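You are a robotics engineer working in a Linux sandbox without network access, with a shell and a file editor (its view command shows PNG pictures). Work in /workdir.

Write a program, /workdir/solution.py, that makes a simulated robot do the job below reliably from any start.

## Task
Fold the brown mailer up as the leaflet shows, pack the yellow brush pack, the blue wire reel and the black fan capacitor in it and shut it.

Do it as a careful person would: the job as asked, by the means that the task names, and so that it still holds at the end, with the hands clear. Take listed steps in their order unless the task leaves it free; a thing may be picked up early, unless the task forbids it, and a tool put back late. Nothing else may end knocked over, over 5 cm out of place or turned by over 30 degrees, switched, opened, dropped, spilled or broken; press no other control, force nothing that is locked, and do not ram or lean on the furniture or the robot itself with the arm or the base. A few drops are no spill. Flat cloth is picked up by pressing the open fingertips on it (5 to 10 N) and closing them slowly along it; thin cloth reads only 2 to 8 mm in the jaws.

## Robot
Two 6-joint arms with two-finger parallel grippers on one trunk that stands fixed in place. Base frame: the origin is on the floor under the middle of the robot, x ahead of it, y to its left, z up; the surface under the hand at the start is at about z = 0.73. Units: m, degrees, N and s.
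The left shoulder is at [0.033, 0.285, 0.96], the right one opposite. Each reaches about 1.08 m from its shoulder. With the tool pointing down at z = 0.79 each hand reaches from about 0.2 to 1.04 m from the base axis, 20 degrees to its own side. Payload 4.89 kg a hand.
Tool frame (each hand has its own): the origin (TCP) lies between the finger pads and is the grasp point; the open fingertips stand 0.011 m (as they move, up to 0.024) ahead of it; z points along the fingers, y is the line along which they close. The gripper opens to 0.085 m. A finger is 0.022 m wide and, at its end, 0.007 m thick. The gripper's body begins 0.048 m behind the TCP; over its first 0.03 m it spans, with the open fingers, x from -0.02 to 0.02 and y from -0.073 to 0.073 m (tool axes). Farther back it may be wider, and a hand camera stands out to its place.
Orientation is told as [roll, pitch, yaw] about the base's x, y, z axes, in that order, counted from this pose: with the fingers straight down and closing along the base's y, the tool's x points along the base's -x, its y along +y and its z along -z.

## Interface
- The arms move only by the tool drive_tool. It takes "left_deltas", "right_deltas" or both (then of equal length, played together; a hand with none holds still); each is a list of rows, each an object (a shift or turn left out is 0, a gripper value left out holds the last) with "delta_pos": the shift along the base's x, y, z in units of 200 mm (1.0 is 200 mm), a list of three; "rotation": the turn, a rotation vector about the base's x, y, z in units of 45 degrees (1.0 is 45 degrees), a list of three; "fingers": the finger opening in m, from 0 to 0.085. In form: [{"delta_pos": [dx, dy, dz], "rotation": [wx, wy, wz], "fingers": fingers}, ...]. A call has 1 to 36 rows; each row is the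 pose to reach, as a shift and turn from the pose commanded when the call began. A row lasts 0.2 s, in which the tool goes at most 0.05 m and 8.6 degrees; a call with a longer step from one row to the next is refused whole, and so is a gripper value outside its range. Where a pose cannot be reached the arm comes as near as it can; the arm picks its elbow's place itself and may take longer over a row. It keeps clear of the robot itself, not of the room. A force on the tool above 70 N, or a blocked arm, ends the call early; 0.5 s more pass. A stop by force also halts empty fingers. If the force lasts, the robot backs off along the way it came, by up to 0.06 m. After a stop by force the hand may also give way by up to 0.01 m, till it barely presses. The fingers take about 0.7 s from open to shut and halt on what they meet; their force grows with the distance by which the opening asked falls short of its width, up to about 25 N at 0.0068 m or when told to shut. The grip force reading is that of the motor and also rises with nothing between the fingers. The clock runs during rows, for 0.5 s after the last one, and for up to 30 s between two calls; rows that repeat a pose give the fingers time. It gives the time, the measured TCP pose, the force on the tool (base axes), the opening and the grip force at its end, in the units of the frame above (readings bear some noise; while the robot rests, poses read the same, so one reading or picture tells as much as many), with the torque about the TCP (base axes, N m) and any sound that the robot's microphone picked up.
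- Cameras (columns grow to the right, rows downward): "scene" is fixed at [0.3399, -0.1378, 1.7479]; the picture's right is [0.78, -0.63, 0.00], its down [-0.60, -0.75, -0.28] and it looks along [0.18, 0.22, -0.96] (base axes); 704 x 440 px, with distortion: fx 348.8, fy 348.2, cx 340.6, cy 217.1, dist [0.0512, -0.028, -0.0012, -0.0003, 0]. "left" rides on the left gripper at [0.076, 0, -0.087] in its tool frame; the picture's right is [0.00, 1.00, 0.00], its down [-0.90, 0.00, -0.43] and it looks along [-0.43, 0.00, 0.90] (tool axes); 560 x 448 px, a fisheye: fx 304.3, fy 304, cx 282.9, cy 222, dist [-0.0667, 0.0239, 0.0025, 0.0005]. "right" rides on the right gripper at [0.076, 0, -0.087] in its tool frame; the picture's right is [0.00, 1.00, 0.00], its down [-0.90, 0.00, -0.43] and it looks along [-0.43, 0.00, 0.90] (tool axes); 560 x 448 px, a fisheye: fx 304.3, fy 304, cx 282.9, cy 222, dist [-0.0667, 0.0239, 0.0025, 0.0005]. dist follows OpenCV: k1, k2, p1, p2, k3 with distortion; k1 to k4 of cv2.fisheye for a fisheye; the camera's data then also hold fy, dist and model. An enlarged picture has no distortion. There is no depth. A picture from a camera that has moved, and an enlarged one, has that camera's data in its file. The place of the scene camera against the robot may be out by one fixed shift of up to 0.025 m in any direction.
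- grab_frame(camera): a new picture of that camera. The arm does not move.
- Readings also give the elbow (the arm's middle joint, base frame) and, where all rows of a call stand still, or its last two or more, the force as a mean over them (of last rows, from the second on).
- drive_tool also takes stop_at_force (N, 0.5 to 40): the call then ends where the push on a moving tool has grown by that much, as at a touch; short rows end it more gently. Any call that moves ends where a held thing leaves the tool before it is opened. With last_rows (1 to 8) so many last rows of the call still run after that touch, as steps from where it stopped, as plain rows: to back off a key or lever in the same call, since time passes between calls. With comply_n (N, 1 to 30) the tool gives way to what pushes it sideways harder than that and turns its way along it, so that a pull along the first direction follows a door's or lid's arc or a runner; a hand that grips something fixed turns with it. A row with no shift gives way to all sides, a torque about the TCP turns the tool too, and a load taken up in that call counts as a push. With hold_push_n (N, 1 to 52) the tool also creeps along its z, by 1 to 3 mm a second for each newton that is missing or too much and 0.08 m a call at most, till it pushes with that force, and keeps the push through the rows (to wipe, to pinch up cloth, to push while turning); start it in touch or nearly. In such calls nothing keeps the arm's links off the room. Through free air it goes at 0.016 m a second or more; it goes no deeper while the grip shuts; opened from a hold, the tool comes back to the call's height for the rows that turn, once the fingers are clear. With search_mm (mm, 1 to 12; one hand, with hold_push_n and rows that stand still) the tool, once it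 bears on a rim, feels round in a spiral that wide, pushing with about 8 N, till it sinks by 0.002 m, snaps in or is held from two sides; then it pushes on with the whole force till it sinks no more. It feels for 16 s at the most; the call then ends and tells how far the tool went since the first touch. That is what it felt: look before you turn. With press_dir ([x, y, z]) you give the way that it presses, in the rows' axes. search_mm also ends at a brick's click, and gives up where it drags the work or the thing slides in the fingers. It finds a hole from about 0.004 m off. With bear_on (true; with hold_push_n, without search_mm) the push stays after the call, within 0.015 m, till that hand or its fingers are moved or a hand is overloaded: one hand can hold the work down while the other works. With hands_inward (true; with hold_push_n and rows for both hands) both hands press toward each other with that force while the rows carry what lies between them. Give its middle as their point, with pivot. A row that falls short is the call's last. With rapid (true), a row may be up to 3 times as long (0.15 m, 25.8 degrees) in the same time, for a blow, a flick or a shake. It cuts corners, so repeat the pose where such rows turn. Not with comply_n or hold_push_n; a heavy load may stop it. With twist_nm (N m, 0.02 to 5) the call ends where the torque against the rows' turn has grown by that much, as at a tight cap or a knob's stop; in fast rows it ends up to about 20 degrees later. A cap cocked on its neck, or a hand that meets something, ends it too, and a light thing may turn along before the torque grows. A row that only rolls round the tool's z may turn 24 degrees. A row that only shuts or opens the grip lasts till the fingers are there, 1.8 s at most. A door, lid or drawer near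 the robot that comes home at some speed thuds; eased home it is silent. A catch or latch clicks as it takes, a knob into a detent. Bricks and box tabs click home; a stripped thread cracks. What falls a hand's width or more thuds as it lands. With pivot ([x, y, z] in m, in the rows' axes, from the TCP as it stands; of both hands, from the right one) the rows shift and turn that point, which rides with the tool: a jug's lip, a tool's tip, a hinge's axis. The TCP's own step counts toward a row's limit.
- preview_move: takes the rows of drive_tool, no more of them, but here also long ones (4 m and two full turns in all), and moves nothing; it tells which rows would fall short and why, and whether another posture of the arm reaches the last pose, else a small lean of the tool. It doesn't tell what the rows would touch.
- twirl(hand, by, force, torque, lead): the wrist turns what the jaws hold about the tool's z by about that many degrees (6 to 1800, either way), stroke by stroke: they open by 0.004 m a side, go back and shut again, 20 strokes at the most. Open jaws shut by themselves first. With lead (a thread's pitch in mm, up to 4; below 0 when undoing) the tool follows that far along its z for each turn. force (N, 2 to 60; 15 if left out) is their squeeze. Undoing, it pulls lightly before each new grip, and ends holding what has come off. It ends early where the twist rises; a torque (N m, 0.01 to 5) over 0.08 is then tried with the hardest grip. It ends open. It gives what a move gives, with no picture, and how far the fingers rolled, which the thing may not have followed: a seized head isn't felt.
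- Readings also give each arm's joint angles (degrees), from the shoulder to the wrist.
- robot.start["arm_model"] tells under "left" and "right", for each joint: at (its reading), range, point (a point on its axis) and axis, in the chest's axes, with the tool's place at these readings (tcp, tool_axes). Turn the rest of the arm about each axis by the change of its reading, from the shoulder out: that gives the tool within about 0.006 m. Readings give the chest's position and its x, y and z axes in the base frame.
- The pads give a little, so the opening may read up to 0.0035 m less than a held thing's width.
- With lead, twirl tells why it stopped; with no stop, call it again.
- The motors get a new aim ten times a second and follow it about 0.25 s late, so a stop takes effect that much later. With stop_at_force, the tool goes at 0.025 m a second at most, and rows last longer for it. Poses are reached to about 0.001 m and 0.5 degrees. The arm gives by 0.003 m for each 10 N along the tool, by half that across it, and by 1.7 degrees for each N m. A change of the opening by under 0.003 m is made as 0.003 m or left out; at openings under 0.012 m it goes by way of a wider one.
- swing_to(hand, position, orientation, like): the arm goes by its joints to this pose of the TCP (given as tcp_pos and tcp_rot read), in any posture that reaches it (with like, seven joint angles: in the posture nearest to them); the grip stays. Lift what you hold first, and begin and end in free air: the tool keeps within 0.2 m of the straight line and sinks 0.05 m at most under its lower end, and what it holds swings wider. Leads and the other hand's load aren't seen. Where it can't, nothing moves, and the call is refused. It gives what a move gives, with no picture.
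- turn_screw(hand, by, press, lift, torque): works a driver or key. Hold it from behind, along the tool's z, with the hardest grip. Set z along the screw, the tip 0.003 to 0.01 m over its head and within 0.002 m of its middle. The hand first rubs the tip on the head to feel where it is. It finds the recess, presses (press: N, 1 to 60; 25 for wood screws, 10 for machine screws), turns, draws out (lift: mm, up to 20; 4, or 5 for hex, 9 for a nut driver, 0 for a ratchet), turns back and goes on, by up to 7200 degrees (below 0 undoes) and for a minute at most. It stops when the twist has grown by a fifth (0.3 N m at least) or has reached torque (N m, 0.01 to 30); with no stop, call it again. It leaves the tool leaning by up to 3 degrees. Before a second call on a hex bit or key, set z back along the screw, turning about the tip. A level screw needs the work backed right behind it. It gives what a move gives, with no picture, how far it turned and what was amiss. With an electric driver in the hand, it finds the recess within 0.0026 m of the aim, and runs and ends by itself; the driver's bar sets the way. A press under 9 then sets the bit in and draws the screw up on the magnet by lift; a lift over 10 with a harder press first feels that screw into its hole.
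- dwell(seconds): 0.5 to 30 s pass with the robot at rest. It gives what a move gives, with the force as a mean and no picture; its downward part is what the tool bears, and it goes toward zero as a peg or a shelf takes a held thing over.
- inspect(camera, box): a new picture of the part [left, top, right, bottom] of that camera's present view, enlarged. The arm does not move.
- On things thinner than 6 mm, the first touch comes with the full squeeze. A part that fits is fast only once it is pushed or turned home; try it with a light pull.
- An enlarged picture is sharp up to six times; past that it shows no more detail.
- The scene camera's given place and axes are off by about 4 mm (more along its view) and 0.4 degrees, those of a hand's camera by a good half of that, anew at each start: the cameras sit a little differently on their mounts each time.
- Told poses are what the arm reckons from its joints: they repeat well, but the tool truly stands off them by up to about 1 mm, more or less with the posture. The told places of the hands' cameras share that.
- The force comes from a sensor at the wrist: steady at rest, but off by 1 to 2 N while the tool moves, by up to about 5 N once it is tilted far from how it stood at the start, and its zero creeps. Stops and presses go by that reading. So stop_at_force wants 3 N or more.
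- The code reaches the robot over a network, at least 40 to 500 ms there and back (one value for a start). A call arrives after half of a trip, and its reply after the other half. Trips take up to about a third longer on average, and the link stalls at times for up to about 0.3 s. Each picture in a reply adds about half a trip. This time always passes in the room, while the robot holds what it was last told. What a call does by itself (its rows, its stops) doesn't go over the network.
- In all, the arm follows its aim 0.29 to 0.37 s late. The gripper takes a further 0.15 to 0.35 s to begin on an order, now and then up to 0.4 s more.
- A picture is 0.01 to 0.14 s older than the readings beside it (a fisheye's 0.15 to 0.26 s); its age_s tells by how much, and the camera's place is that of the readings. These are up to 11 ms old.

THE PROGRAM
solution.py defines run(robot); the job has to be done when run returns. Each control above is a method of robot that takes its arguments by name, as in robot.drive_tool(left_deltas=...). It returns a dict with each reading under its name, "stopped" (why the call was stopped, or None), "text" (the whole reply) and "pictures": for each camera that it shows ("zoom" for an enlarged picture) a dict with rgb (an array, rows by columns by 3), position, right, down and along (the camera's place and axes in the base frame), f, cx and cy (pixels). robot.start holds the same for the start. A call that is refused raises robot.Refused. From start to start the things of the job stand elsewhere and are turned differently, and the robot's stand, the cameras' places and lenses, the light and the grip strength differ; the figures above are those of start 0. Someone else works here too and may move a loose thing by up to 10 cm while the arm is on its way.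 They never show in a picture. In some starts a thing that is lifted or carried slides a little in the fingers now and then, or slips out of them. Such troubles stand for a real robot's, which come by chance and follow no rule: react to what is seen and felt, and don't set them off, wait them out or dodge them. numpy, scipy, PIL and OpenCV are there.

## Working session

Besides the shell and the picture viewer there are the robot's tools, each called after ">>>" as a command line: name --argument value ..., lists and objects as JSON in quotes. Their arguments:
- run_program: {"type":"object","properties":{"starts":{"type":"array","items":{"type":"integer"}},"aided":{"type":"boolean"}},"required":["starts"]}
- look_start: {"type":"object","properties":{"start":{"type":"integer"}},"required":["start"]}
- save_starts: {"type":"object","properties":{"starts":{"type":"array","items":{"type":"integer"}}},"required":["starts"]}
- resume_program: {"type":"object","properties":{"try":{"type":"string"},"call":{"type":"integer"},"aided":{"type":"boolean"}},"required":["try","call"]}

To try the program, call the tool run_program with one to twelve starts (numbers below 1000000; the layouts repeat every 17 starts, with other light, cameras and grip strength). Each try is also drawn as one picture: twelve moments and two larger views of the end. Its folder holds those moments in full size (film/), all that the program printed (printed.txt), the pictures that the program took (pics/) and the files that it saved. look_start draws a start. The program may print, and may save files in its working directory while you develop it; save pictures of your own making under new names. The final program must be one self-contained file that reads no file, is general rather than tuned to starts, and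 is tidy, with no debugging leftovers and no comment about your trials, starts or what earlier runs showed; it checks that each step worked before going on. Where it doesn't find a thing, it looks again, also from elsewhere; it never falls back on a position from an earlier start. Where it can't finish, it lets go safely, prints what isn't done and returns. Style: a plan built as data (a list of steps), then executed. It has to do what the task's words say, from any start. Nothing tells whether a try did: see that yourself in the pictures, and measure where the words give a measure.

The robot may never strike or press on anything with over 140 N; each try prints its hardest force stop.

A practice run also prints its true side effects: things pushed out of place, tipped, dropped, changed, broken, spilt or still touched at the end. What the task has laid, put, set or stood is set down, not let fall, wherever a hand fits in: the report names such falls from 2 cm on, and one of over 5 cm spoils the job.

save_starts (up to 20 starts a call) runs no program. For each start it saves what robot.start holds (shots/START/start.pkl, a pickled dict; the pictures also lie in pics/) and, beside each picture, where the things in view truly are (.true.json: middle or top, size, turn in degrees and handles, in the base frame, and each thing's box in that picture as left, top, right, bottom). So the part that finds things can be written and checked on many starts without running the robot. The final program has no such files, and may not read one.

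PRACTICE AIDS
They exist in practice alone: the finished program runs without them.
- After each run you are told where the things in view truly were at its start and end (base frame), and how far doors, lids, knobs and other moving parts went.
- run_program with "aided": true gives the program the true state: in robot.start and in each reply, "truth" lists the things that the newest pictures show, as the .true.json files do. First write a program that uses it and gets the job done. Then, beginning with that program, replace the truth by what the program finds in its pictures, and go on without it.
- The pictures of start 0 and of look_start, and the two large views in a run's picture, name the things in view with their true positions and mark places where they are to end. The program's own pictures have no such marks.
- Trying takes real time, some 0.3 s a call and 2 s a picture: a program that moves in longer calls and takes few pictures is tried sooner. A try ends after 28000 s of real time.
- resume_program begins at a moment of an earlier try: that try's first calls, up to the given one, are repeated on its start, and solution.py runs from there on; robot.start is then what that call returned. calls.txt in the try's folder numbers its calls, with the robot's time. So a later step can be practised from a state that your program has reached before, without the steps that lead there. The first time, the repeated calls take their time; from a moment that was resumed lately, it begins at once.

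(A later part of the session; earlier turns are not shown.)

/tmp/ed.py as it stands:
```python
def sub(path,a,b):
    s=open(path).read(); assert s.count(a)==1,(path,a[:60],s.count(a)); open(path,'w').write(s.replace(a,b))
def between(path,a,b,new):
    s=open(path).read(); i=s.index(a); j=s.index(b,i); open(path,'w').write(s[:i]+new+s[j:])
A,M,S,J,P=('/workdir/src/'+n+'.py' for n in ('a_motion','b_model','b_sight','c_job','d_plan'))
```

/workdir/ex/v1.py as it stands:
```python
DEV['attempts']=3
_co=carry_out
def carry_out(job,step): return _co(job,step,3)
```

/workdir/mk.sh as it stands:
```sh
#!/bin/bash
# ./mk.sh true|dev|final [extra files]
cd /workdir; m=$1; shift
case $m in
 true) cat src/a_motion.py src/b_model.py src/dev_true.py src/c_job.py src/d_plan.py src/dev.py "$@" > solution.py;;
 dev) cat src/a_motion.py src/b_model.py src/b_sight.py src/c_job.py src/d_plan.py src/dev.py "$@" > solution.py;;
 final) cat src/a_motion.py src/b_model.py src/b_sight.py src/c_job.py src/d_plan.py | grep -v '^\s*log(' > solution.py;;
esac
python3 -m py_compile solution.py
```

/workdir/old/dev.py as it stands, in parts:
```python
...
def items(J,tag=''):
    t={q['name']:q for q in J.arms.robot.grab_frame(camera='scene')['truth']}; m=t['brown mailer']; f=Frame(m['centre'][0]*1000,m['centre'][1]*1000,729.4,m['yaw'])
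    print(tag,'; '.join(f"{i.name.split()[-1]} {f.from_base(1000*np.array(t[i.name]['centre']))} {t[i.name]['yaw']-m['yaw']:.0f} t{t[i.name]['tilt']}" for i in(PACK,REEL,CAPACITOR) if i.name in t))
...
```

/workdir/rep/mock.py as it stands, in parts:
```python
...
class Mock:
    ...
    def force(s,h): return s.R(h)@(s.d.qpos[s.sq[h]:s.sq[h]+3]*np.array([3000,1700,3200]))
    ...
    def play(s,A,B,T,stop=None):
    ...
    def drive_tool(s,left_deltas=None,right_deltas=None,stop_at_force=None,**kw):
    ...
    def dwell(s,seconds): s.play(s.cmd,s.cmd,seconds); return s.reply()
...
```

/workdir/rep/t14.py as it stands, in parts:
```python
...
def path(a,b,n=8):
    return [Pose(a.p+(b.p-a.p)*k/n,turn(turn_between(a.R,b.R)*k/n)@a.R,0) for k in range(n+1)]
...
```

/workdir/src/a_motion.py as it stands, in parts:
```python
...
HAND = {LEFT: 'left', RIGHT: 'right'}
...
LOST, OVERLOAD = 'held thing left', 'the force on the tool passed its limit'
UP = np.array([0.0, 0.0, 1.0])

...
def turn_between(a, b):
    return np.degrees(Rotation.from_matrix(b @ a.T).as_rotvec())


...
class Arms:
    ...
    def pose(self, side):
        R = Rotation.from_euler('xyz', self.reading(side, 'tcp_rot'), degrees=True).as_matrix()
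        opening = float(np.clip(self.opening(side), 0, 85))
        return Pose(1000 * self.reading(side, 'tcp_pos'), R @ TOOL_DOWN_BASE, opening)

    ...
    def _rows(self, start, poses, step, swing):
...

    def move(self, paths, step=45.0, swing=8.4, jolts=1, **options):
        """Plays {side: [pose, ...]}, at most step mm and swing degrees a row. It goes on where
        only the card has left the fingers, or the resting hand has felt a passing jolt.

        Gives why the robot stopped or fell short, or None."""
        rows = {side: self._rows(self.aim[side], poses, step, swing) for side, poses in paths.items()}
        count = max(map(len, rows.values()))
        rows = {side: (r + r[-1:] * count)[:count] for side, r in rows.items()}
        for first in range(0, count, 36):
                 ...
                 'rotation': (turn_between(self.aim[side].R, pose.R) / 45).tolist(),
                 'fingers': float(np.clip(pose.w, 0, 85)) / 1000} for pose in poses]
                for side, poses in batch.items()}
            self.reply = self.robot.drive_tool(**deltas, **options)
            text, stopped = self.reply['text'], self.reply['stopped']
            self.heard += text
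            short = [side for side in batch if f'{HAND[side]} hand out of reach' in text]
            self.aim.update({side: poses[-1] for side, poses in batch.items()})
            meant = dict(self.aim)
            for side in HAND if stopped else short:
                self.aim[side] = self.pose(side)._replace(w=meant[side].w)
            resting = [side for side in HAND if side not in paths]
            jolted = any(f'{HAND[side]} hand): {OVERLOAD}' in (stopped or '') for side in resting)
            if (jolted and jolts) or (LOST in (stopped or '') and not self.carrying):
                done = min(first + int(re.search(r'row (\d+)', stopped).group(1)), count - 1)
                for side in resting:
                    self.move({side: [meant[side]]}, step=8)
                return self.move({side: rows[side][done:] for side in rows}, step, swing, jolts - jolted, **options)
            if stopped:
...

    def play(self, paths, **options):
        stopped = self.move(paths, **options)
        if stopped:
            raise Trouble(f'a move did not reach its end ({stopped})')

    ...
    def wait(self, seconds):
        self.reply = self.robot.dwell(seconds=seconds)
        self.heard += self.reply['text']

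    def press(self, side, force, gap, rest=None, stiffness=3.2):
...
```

```bash
cd /workdir && grep -oh 'limit at [0-9]* N' -r runs/*/log.txt runs/0[012]*/printed.txt | sort | uniq -c; for f in runs/030_start{15,2,6,9}/log.txt runs/024_start4/printed.txt; do grep -B1 -m1 'passed its limit' $f | cut -c1-150; done; for f in runs/039_start12[67]/log.txt runs/040_start126/log.txt; do grep -A1 -m1 HARD $f | grep -oE '(HARD|BEFORE) clock: [0-9.]*|left_(tcp_pos|contact_force|gripper_width)[^|]*|right_tcp_pos[^|]*|stopped in row[^:]*' | tr '\n' ' '; echo; done
```

```text
     13 limit at 70 N
      2 limit at 72 N
      3 limit at 73 N
      2 limit at 74 N
      2 limit at 75 N
      2 limit at 77 N
      4 limit at 80 N
      4 limit at 81 N
      2 limit at 84 N
      3 limit at 87 N
      3 limit at 90 N
    ! stopped in row 7 (right hand): the held thing left the tool
roll down the right inner wall: a move did not reach its end (stopped in row 7 (right hand): the force on the tool passed its limit at 84 N (the readi
314 #143 rolled: rfe=115 ro=94 rt=23 ri=86 | 421 67 -89 L[-1 -3 11] R[-11 -9 48] 
roll down the right inner wall: a move did not reach its end (stopped in row 4 (right hand): the force on the tool passed its limit at 80 N (the readi
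303 #147 rolled: rfe=123 rt=32 ri=72 | 516 78 -90 L[1 -4 13] R[-14 -10 52] 
roll down the right inner wall: a move did not reach its end (stopped in row 4 (right hand): the force on the tool passed its limit at 74 N (the readi
371 #177 rolled: rt=22 ri=87 | 568 3 -90 L[0 -2 9] R[-12 -8 50] 
roll down the right inner wall: a move did not reach its end (stopped in row 5 (right hand): the force on the tool passed its limit at 75 N (the readi
270 roll150: lfe=90 rfe=90 lbe=91 rbe=96 lo=41 lt=1 li=1 ro=90 rt=66 ri=27 | 426 50 731 -90.0 t0 L[1.1 0.3 5.3] R[-9.9 -10.4 57.8]
the right hand was stopped: stopped in row 6 (right hand): the force on the tool passed its limit at 72 N (the readings are from after the stop); the 
HARD clock: 395.2 left_tcp_pos: [0.5328, 0.1606, 0.8423]  left_contact_force: [1.6, 5.5, 1.6]  left_gripper_width: 0.0632  right_tcp_pos: [0.5233, -0.1064, 0.773]  stopped in row 20 (left hand) BEFORE clock: 390.7 left_tcp_pos: [0.517, 0.3063, 0.9415]  left_contact_force: [1.3, -0.4, 2.0]  left_gripper_width: 0.02  right_tcp_pos: [0.5225, -0.0891, 0.7734]  
HARD clock: 190.7 left_tcp_pos: [0.5006, 0.0765, 0.7444]  left_contact_force: [-1.1, 0.1, 2.4]  left_gripper_width: 0.0851  right_tcp_pos: [0.4585, -0.0736, 0.7944]  stopped in row 21 (left hand) BEFORE clock: 185.2 left_tcp_pos: [0.4997, 0.0766, 0.7435]  left_contact_force: [-1.0, 0.8, 29.5]  left_gripper_width: 0.0858  right_tcp_pos: [0.3803, -0.0747, 0.738]  
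HARD clock: 361.6 left_tcp_pos: [0.5592, 0.1103, 0.8242]  left_contact_force: [-0.3, -1.1, 2.6]  left_gripper_width: 0.0  right_tcp_pos: [0.5288, -0.0822, 0.7663]  stopped in row 5 (left hand) BEFORE clock: 359.9 left_tcp_pos: [0.5601, 0.1108, 0.8236]  left_contact_force: [-2.3, 0.3, 10.9]  left_gripper_width: 0.0  right_tcp_pos: [0.529, -0.0781, 0.767]  
```

```bash
cd /workdir && cat > /tmp/e5.py <<'EOF'
import sys; sys.path.insert(0,'/tmp')
from ed import *
between(A,"    def move(self, paths","    def play(self",'''    def _take_stock(self, reply, short=()):
        """Where a hand was stopped or fell short, its next rows count from its measured pose."""
        self.reply = reply
        self.heard += reply['text']
        for side in HAND if reply['stopped'] else short:
            self.aim[side] = self.pose(side)._replace(w=self.aim[side].w)
        return reply['stopped'] or ''

    def move(self, paths, step=45.0, swing=8.4, jolts=1, **options):
        """Plays {side: [pose, ...]}, at most step mm and swing degrees a row. It goes on where only
        the card has left the fingers and, slowly and feeling its way, after a single stop by force.

        Gives why the robot stopped or fell short, or None."""
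        rows = {side: self._rows(self.aim[side], poses, step, swing) for side, poses in paths.items()}
        count = max(map(len, rows.values()))
        rows = {side: (r + r[-1:] * count)[:count] for side, r in rows.items()}
        for first in range(0, count, 36):
            batch = {side: r[first:first + 36] for side, r in rows.items()}
            deltas = {f'{HAND[side]}_deltas': [
                {'delta_pos': ((pose.p - self.aim[side].p) / 200).tolist(),
                 'rotation': (turn_between(self.aim[side].R, pose.R) / 45).tolist(),
                 'fingers': float(np.clip(pose.w, 0, 85)) / 1000} for pose in poses]
                for side, poses in batch.items()}
            reply = self.robot.drive_tool(**deltas, **options)
            self.aim.update({side: poses[-1] for side, poses in batch.items()})
            meant, short = dict(self.aim), [side for side in batch if f'{HAND[side]} hand out of reach' in reply['text']]
            stopped = self._take_stock(reply, short)
            jolted = OVERLOAD in stopped
            if (jolted and jolts) or (LOST in stopped and not self.carrying):
                row = first + int((re.findall(r'row (\\d+)', stopped) or [36])[0])
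                for side in HAND.keys() - paths.keys():
                    self.move({side: [meant[side]]}, step=8)
                rest = {side: r[min(row - jolted, count - 1):] for side, r in rows.items()}
                return self.move(rest, step, swing, jolts - jolted, **{**(WARY if jolted else {}), **options})
            if stopped:
                return stopped
            if any(np.linalg.norm(self.aim[side].p - meant[side].p) > 10 for side in short):
                return 'the pose is out of reach'
        return None

''')
sub(A,"""        self.reply = self.robot.dwell(seconds=seconds)
        self.heard += self.reply['text']
""","""        self._take_stock(self.robot.dwell(seconds=seconds))
""")
sub(A,"UP = np.array","WARY = {'stop_at_force': 40}\nUP = np.array")
sub(A,"""            meant, short = dict(self.aim), [side for side in batch if f'{HAND[side]} hand out of reach' in reply['text']]
""","""            meant = dict(self.aim)
            short = [side for side in batch if f'{HAND[side]} hand out of reach' in reply['text']]
""")
EOF
python3 /tmp/e5.py && ./mk.sh dev ex/v1.py && grep -h -o 'stopped in[^;/]*' runs/04[15]*/log.txt | sed 's/[0-9]\+/N/g' | sort | uniq -c; grep -n "def dwell" -A6 rep/mock.py
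```

```text
      6 stopped in row N (left hand): the force on the tool changed by as much as was asked
      2 stopped in row N (left hand): the held thing left the tool
     12 stopped in row N (right hand): the force on the tool changed by as much as was asked
      3 stopped in row N (right hand): the force on the tool changed by as much as was asked 
      3 stopped in row N (right hand): the force on the tool passed its limit at N N (the readings are from after the stop)
      6 stopped in row N (right hand): the held thing left the tool
143:    def dwell(s,seconds): s.play(s.cmd,s.cmd,seconds); return s.reply()
144-    def grab_frame(s,camera): r=s.reply(); r['pictures']={camera:{'rgb':np.zeros((4,4,3),np.uint8)}}; return r
145-    def reply(s,why=None):
146-        s.calls+=1; d=s.d; r={'stopped':why,'text':'','clock':d.time}
147-        if s.sound: r['text']='sound: click'
148-        for h in s.H:
149-            r[h+'_tcp_pos']=d.body(h).xpos.copy().tolist(); r[h+'_tcp_rot']=Rot.from_matrix(s.R(h)@R0).as_euler('xyz',degrees=True).tolist()
```

>>> run_program --starts '[220,126,110]' --aided true

```text
start 220: the program ran to its end; ended at 699 s after 318 calls; force stops 1, the hardest at 70 N; side effects: none; picture: runs/046_start220/film.png
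truly, at the start (base frame, m): brown mailer middle [0.696, 0.023, 0.731], turned -142.0 degrees; yellow brush pack middle [0.679, -0.337, 0.738], turned -177.0 degrees; brown mailer inside top [0.699, 0.02, 0.733], turned -142.0 degrees; blue wire reel middle [0.799, -0.39, 0.738], turned -87.0 degrees; black fan capacitor middle [0.666, 0.28, 0.738], turned 64.0 degrees; brown mailer front wall middle [0.634, 0.102, 0.731], turned to 0.0 degrees (shut 90.0, open 0.0); brown mailer left front ear middle [0.737, 0.181, 0.731], turned to -0.0 degrees (shut 90.0, open 0.0); brown mailer right front ear middle [0.533, 0.022, 0.731], turned to -0.0 degrees (shut 90.0, open 0.0); brown mailer right inner wall middle [0.523, -0.112, 0.731], turned to 0.0 degrees (shut 90.0, open 0.0); brown mailer left outer wall middle [0.806, 0.109, 0.731], turned to 0.0 degrees (shut 90.0, open 0.0); brown mailer right wall top middle [0.554, -0.088, 0.731], turned to 0.0 degrees (shut 90.0, open 0.0); brown mailer right back ear middle [0.656, -0.134, 0.731], turned to 0.0 degrees (shut 90.0, open 0.0); brown mailer right outer wall middle [0.586, -0.063, 0.731], turned to -0.0 degrees (shut 90.0, open 0.0); brown mailer left wall top middle [0.838, 0.134, 0.731], turned to 0.0 degrees (shut 90.0, open 0.0); brown mailer right lid wing middle [0.725, -0.208, 0.731], turned to 0.0 degrees (shut 90.0, open 0.0); brown mailer back wall middle [0.758, -0.056, 0.731], turned to -0.0 degrees (shut 90.0, open 0.0)
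truly, at the end (base frame, m): brown mailer middle [0.611, -0.005, 0.731], turned -90.0 degrees; brown mailer left wall top middle [0.61, 0.096, 0.804], turned to 92.1 degrees (shut 90.0, open 0.0); brown mailer right wall top middle [0.611, -0.105, 0.804], turned to 90.8 degrees (shut 90.0, open 0.0); brown mailer lid middle [0.611, -0.005, 0.803], turned to 89.9 degrees (shut 90.0, open 0.0); brown mailer left lid wing middle [0.61, 0.085, 0.776], turned to 95.8 degrees (shut 90.0, open 0.0); brown mailer right lid wing middle [0.611, -0.093, 0.776], turned to 96.9 degrees (shut 90.0, open 0.0); brown mailer left outer wall middle [0.61, 0.099, 0.768], turned to 89.6 degrees (shut 90.0, open 0.0); brown mailer left inner wall middle [0.61, 0.092, 0.768], turned to 87.3 degrees (shut 90.0, open 0.0); brown mailer right outer wall middle [0.611, -0.108, 0.768], turned to 89.6 degrees (shut 90.0, open 0.0); brown mailer right inner wall middle [0.611, -0.101, 0.768], turned to 88.7 degrees (shut 90.0, open 0.0); brown mailer tuck flap middle [0.549, -0.005, 0.769], turned to 89.8 degrees (shut 90.0, open 0.0); brown mailer front wall middle [0.546, -0.005, 0.768], turned to 89.3 degrees (shut 90.0, open 0.0); brown mailer back wall middle [0.674, -0.004, 0.768], turned to 91.0 degrees (shut 90.0, open 0.0)
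truly, parts that move: brown mailer front wall turns from 90 (shut) to 0 (open) degrees: 0 at the start, -4.5 to 146.9 on the way, 89.3 at the end; brown mailer left front ear turns from 90 (shut) to 0 (open) degrees: -0 at the start, -27.9 to 153.6 on the way, 89.6 at the end; brown mailer right front ear turns from 90 (shut) to 0 (open) degrees: -0 at the start, -27.9 to 153.2 on the way, 89.6 at the end; brown mailer right inner wall turns from 90 (shut) to 0 (open) degrees: 0 at the start, 0 to 108.7 on the way, 88.7 at the end; brown mailer left outer wall turns from 90 (shut) to 0 (open) degrees: 0 at the start, -0.1 to 90.4 on the way, 89.6 at the end; brown mailer right wall top turns from 90 (shut) to 0 (open) degrees: 0 at the start, 0 to 99.2 on the way, 90.8 at the end; brown mailer right back ear turns from 90 (shut) to 0 (open) degrees: 0 at the start, -1.1 to 156.3 on the way, 89.6 at the end; brown mailer right outer wall turns from 90 (shut) to 0 (open) degrees: -0 at the start, -0.6 to 90.4 on the way, 89.6 at the end
Done.

start 126: the program ran to its end; ended at 708 s after 313 calls; force stops 0; side effects: none; picture: runs/046_start126/film.png
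truly, at the start (base frame, m): brown mailer middle [0.696, -0.085, 0.731], turned -98.0 degrees; yellow brush pack middle [0.592, -0.429, 0.738], turned 155.0 degrees; brown mailer inside top [0.7, -0.086, 0.733], turned -98.0 degrees; blue wire reel middle [0.739, -0.439, 0.738], turned 167.0 degrees; black fan capacitor middle [0.641, 0.248, 0.738], turned -19.0 degrees; brown mailer right inner wall middle [0.666, -0.302, 0.731], turned to 0.0 degrees (shut 90.0, open 0.0); brown mailer right wall top middle [0.672, -0.264, 0.731], turned to 0.0 degrees (shut 90.0, open 0.0); brown mailer right outer wall middle [0.677, -0.224, 0.731], turned to 0.0 degrees (shut 90.0, open 0.0); brown mailer left front ear middle [0.616, 0.056, 0.731], turned to -0.0 degrees (shut 90.0, open 0.0); brown mailer right back ear middle [0.777, -0.227, 0.731], turned to 0.0 degrees (shut 90.0, open 0.0); brown mailer left wall top middle [0.721, 0.093, 0.731], turned to 0.0 degrees (shut 90.0, open 0.0); brown mailer right front ear middle [0.58, -0.199, 0.731], turned to -0.0 degrees (shut 90.0, open 0.0); brown mailer left inner wall middle [0.726, 0.132, 0.731], turned to 0.0 degrees (shut 90.0, open 0.0); brown mailer left outer wall middle [0.715, 0.053, 0.731], turned to 0.0 degrees (shut 90.0, open 0.0); brown mailer right lid wing middle [0.878, -0.231, 0.731], turned to 0.0 degrees (shut 90.0, open 0.0); brown mailer front wall middle [0.597, -0.072, 0.731], turned to 0.0 degrees (shut 90.0, open 0.0)
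truly, at the end (base frame, m): brown mailer right wall top middle [0.563, -0.095, 0.804], turned to 94.8 degrees (shut 90.0, open 0.0); brown mailer left wall top middle [0.567, 0.105, 0.804], turned to 91.4 degrees (shut 90.0, open 0.0); brown mailer lid middle [0.565, 0.005, 0.804], turned to 89.1 degrees (shut 90.0, open 0.0); brown mailer right lid wing middle [0.563, -0.084, 0.777], turned to 96.3 degrees (shut 90.0, open 0.0); brown mailer left lid wing middle [0.566, 0.095, 0.777], turned to 94.4 degrees (shut 90.0, open 0.0); brown mailer right outer wall middle [0.563, -0.099, 0.768], turned to 89.7 degrees (shut 90.0, open 0.0); brown mailer right inner wall middle [0.563, -0.092, 0.768], turned to 85.0 degrees (shut 90.0, open 0.0); brown mailer left outer wall middle [0.567, 0.108, 0.768], turned to 89.6 degrees (shut 90.0, open 0.0); brown mailer left inner wall middle [0.566, 0.101, 0.768], turned to 88.0 degrees (shut 90.0, open 0.0); brown mailer tuck flap middle [0.503, 0.006, 0.771], turned to 90.6 degrees (shut 90.0, open 0.0); brown mailer front wall middle [0.5, 0.006, 0.768], turned to 89.3 degrees (shut 90.0, open 0.0); brown mailer back wall middle [0.628, 0.004, 0.768], turned to 91.0 degrees (shut 90.0, open 0.0)
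truly, parts that move: brown mailer right inner wall turns from 90 (shut) to 0 (open) degrees: 0 at the start, -0.1 to 109.8 on the way, 85 at the end; brown mailer right wall top turns from 90 (shut) to 0 (open) degrees: 0 at the start, 0 to 99.5 on the way, 94.8 at the end; brown mailer right outer wall turns from 90 (shut) to 0 (open) degrees: 0 at the start, -0.7 to 90.4 on the way, 89.7 at the end; brown mailer left front ear turns from 90 (shut) to 0 (open) degrees: -0 at the start, -27.9 to 154.9 on the way, 89.6 at the end; brown mailer right back ear turns from 90 (shut) to 0 (open) degrees: 0 at the start, -1.1 to 154.1 on the way, 89.6 at the end; brown mailer left wall top turns from 90 (shut) to 0 (open) degrees: 0 at the start, -0.4 to 99.4 on the way, 91.4 at the end; brown mailer right front ear turns from 90 (shut) to 0 (open) degrees: -0 at the start, -27.9 to 156.1 on the way, 89.6 at the end; brown mailer left inner wall turns from 90 (shut) to 0 (open) degrees: 0 at the start, 0 to 109 on the way, 88 at the end
Done.

start 110: the program ran to its end; ended at 739 s after 314 calls; force stops 0; side effects: none; picture: runs/046_start110/film.png
truly, at the start (base frame, m): brown mailer middle [0.588, 0.027, 0.731], turned -49.0 degrees; yellow brush pack middle [0.529, -0.34, 0.738], turned 104.0 degrees; brown mailer inside top [0.591, 0.03, 0.733], turned -49.0 degrees; blue wire reel middle [0.651, -0.346, 0.738], turned -122.0 degrees; black fan capacitor middle [0.563, 0.289, 0.738], turned 34.0 degrees; brown mailer left back ear middle [0.578, 0.189, 0.731], turned to 0.0 degrees (shut 90.0, open 0.0); brown mailer left lid wing middle [0.66, 0.249, 0.731], turned to 0.0 degrees (shut 90.0, open 0.0); brown mailer back wall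 middle [0.664, 0.094, 0.731], turned to -0.0 degrees (shut 90.0, open 0.0); brown mailer left outer wall middle [0.496, 0.132, 0.731], turned to 0.0 degrees (shut 90.0, open 0.0); brown mailer lid middle [0.738, 0.159, 0.731], turned to 0.0 degrees (shut 90.0, open 0.0); brown mailer left wall top middle [0.47, 0.162, 0.731], turned to 0.0 degrees (shut 90.0, open 0.0); brown mailer left inner wall middle [0.444, 0.192, 0.731], turned to 0.0 degrees (shut 90.0, open 0.0); brown mailer tuck flap middle [0.81, 0.221, 0.731], turned to -0.0 degrees (shut 90.0, open 0.0); brown mailer left front ear middle [0.429, 0.059, 0.731], turned to -0.0 degrees (shut 90.0, open 0.0); brown mailer right back ear middle [0.748, -0.004, 0.731], turned to 0.0 degrees (shut 90.0, open 0.0); brown mailer right lid wing middle [0.818, 0.069, 0.731], turned to 0.0 degrees (shut 90.0, open 0.0)
truly, at the end (base frame, m): brown mailer left wall top middle [0.521, 0.097, 0.804], turned to 91.9 degrees (shut 90.0, open 0.0); brown mailer right wall top middle [0.522, -0.103, 0.804], turned to 90.9 degrees (shut 90.0, open 0.0); brown mailer lid middle [0.522, -0.003, 0.803], turned to 90.0 degrees (shut 90.0, open 0.0); brown mailer left lid wing middle [0.521, 0.087, 0.776], turned to 94.6 degrees (shut 90.0, open 0.0); brown mailer right lid wing middle [0.523, -0.092, 0.776], turned to 95.8 degrees (shut 90.0, open 0.0); brown mailer left outer wall middle [0.521, 0.101, 0.768], turned to 89.6 degrees (shut 90.0, open 0.0); brown mailer left inner wall middle [0.521, 0.093, 0.768], turned to 87.5 degrees (shut 90.0, open 0.0); brown mailer right outer wall middle [0.522, -0.106, 0.768], turned to 89.6 degrees (shut 90.0, open 0.0); brown mailer right inner wall middle [0.522, -0.099,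 0.768], turned to 88.5 degrees (shut 90.0, open 0.0); brown mailer tuck flap middle [0.46, -0.003, 0.769], turned to 89.6 degrees (shut 90.0, open 0.0); brown mailer front wall middle [0.457, -0.003, 0.768], turned to 89.3 degrees (shut 90.0, open 0.0); brown mailer back wall middle [0.585, -0.003, 0.768], turned to 91.0 degrees (shut 90.0, open 0.0)
truly, parts that move: brown mailer left back ear turns from 90 (shut) to 0 (open) degrees: 0 at the start, -3.5 to 153 on the way, 89.6 at the end; brown mailer left lid wing turns from 90 (shut) to 0 (open) degrees: 0 at the start, 0 to 161.1 on the way, 94.6 at the end; brown mailer back wall turns from 90 (shut) to 0 (open) degrees: -0 at the start, -1 to 91 on the way, 91 at the end; brown mailer left outer wall turns from 90 (shut) to 0 (open) degrees: 0 at the start, -0.1 to 90.3 on the way, 89.6 at the end; brown mailer lid turns from 90 (shut) to 0 (open) degrees: 0 at the start, -7.9 to 90 on the way, 90 at the end; brown mailer left wall top turns from 90 (shut) to 0 (open) degrees: 0 at the start, -0.7 to 99.6 on the way, 91.9 at the end; brown mailer left inner wall turns from 90 (shut) to 0 (open) degrees: 0 at the start, 0 to 109.8 on the way, 87.5 at the end; brown mailer tuck flap turns from 90 (shut) to 0 (open) degrees: -0 at the start, -0 to 109.1 on the way, 89.6 at the end
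Done.
```

```bash
cd /workdir && grep -B3 -A6 HARD runs/046_start220/log.txt | sed 's/left_joint angles[^|]*|//; s/chest[^|]*|//g; s/left_elbow[^|]*|//;s/[a-z]*_finger_force[^|]*|//g; s/[a-z]*_wrist_torque[^|]*|//g; s/right_joint angles[^|]*|//; s/right_elbow[^|]*|//; s/[a-z]* joints allow[^|]*|//g' | cut -c1-620; grep -h -E 'TROUBLE|thud' runs/046_*/log.txt | cut -c1-160; grep -h -A1 -E ' down:|SHUT THE' runs/046_start126/log.txt | cut -c1-200
```

```text
352 #156 pushed: rt=70 ri=11 | 576 -7 -89 L[0 -4 12] R[2 -1 2] 
354 #157 rolled: rt=98 ri=16 | 576 -7 -89 L[0 -4 12] R[1 0 4] 
356 #158 rolled: ri=49 | 576 -7 -89 L[0 -4 12] R[0 1 3] 
   HARD clock: 360.1 | left_tcp_pos: [0.6115, 0.0937, 0.8263] | left_tcp_rot: [30.5, -0.4, -88.6] | left_contact_force: [-1.3, 0.1, 3.5] |  left_gripper_width: 0.0101 |    right_tcp_pos: [0.5791, -0.1007, 0.7656] | right_tcp_rot: [0.7, 0.0, 0.9] | right_contact_force: [1.2, -2.4, 0.5] |  right_gripper_width: 0.0178 |       stops so far: 1, the hardest at 70 N | stopped in row 6 (left hand): the force on the tool passed its limit at 70 N (the readings are from after the stop); the commanded pose is now the measured one 
   BEFORE clock: 358.4 | left_tcp_pos: [0.6109, 0.0932, 0.8236] | left_tcp_rot: [30.1, -0.3, -88.6] | left_contact_force: [-3.8, -0.3, 11.4] |  left_gripper_width: 0.0 |    right_tcp_pos: [0.5791, -0.095, 0.7647] | right_tcp_rot: [0.3, -0.1, 1.0] | right_contact_force: [0.9, -4.8, 6.6] |  right_gripper_width: 0.0388 |      chest axes: [[1.0, 0.0, 0.0004], [0.0, 1.0, 0.0001], [-0.0004, -0.0001, 1.0]]
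363 #162 squeezed tip[98.   1.1 11.7] w9.5: rbe=90 rt=71 ri=109 | 577 -5 -89 L[1 -4 12] R[-4 1 4] 
    ! stopped in row 6 (left hand): the force on the tool passed its limit at 70 N (the readings are from after the stop)
366 #163 latched: rt=80 ri=99 | 578 -5 -89 L[0 -4 13] 
    ! heard: click, click
378 #169 seated tip[97.5 -9.9 75.5] w0.0: B=90 rt=92 ri=88 | 578 -5 -89 R[-1 -6 26]  Lerr[ 0.5 -0.4 -2.2]
690 #307 down: lid=89 tuck=91 | 565 5 -91 R[2 -2 33] 
707 #313 SHUT THE LID: li=88 | 565 5 -91  pack [59.  5. 12.] 180 t0; reel [-54. -17.  12.] 256 t0; capacitor [-3. 16. 12.] 181 t0
      ~ 0.83 0 y+2.2 lid+9.6 lw+4.4 rw+4.1
```

```bash
cd /workdir && ./mk.sh final && awk 'length>120' solution.py; grep -n -E '\blog\(|print\(|open\(|truth' solution.py; cp solution.py old/final3.py && mkdir -p old/v7 && cp src/*.py old/v7/ && md5sum solution.py
```

```text
408:        red, green, blue = np.moveaxis(np.log(rgb + 8), -1, 0)
1424:            print(f'{step.title}: {trouble}')
1440:            print('Not done: ' + '; '.join(step.title for step in PLAN[number:]))
1442:    print('Done.')
6905e5612bfb37718676e9c79491c373  solution.py
```

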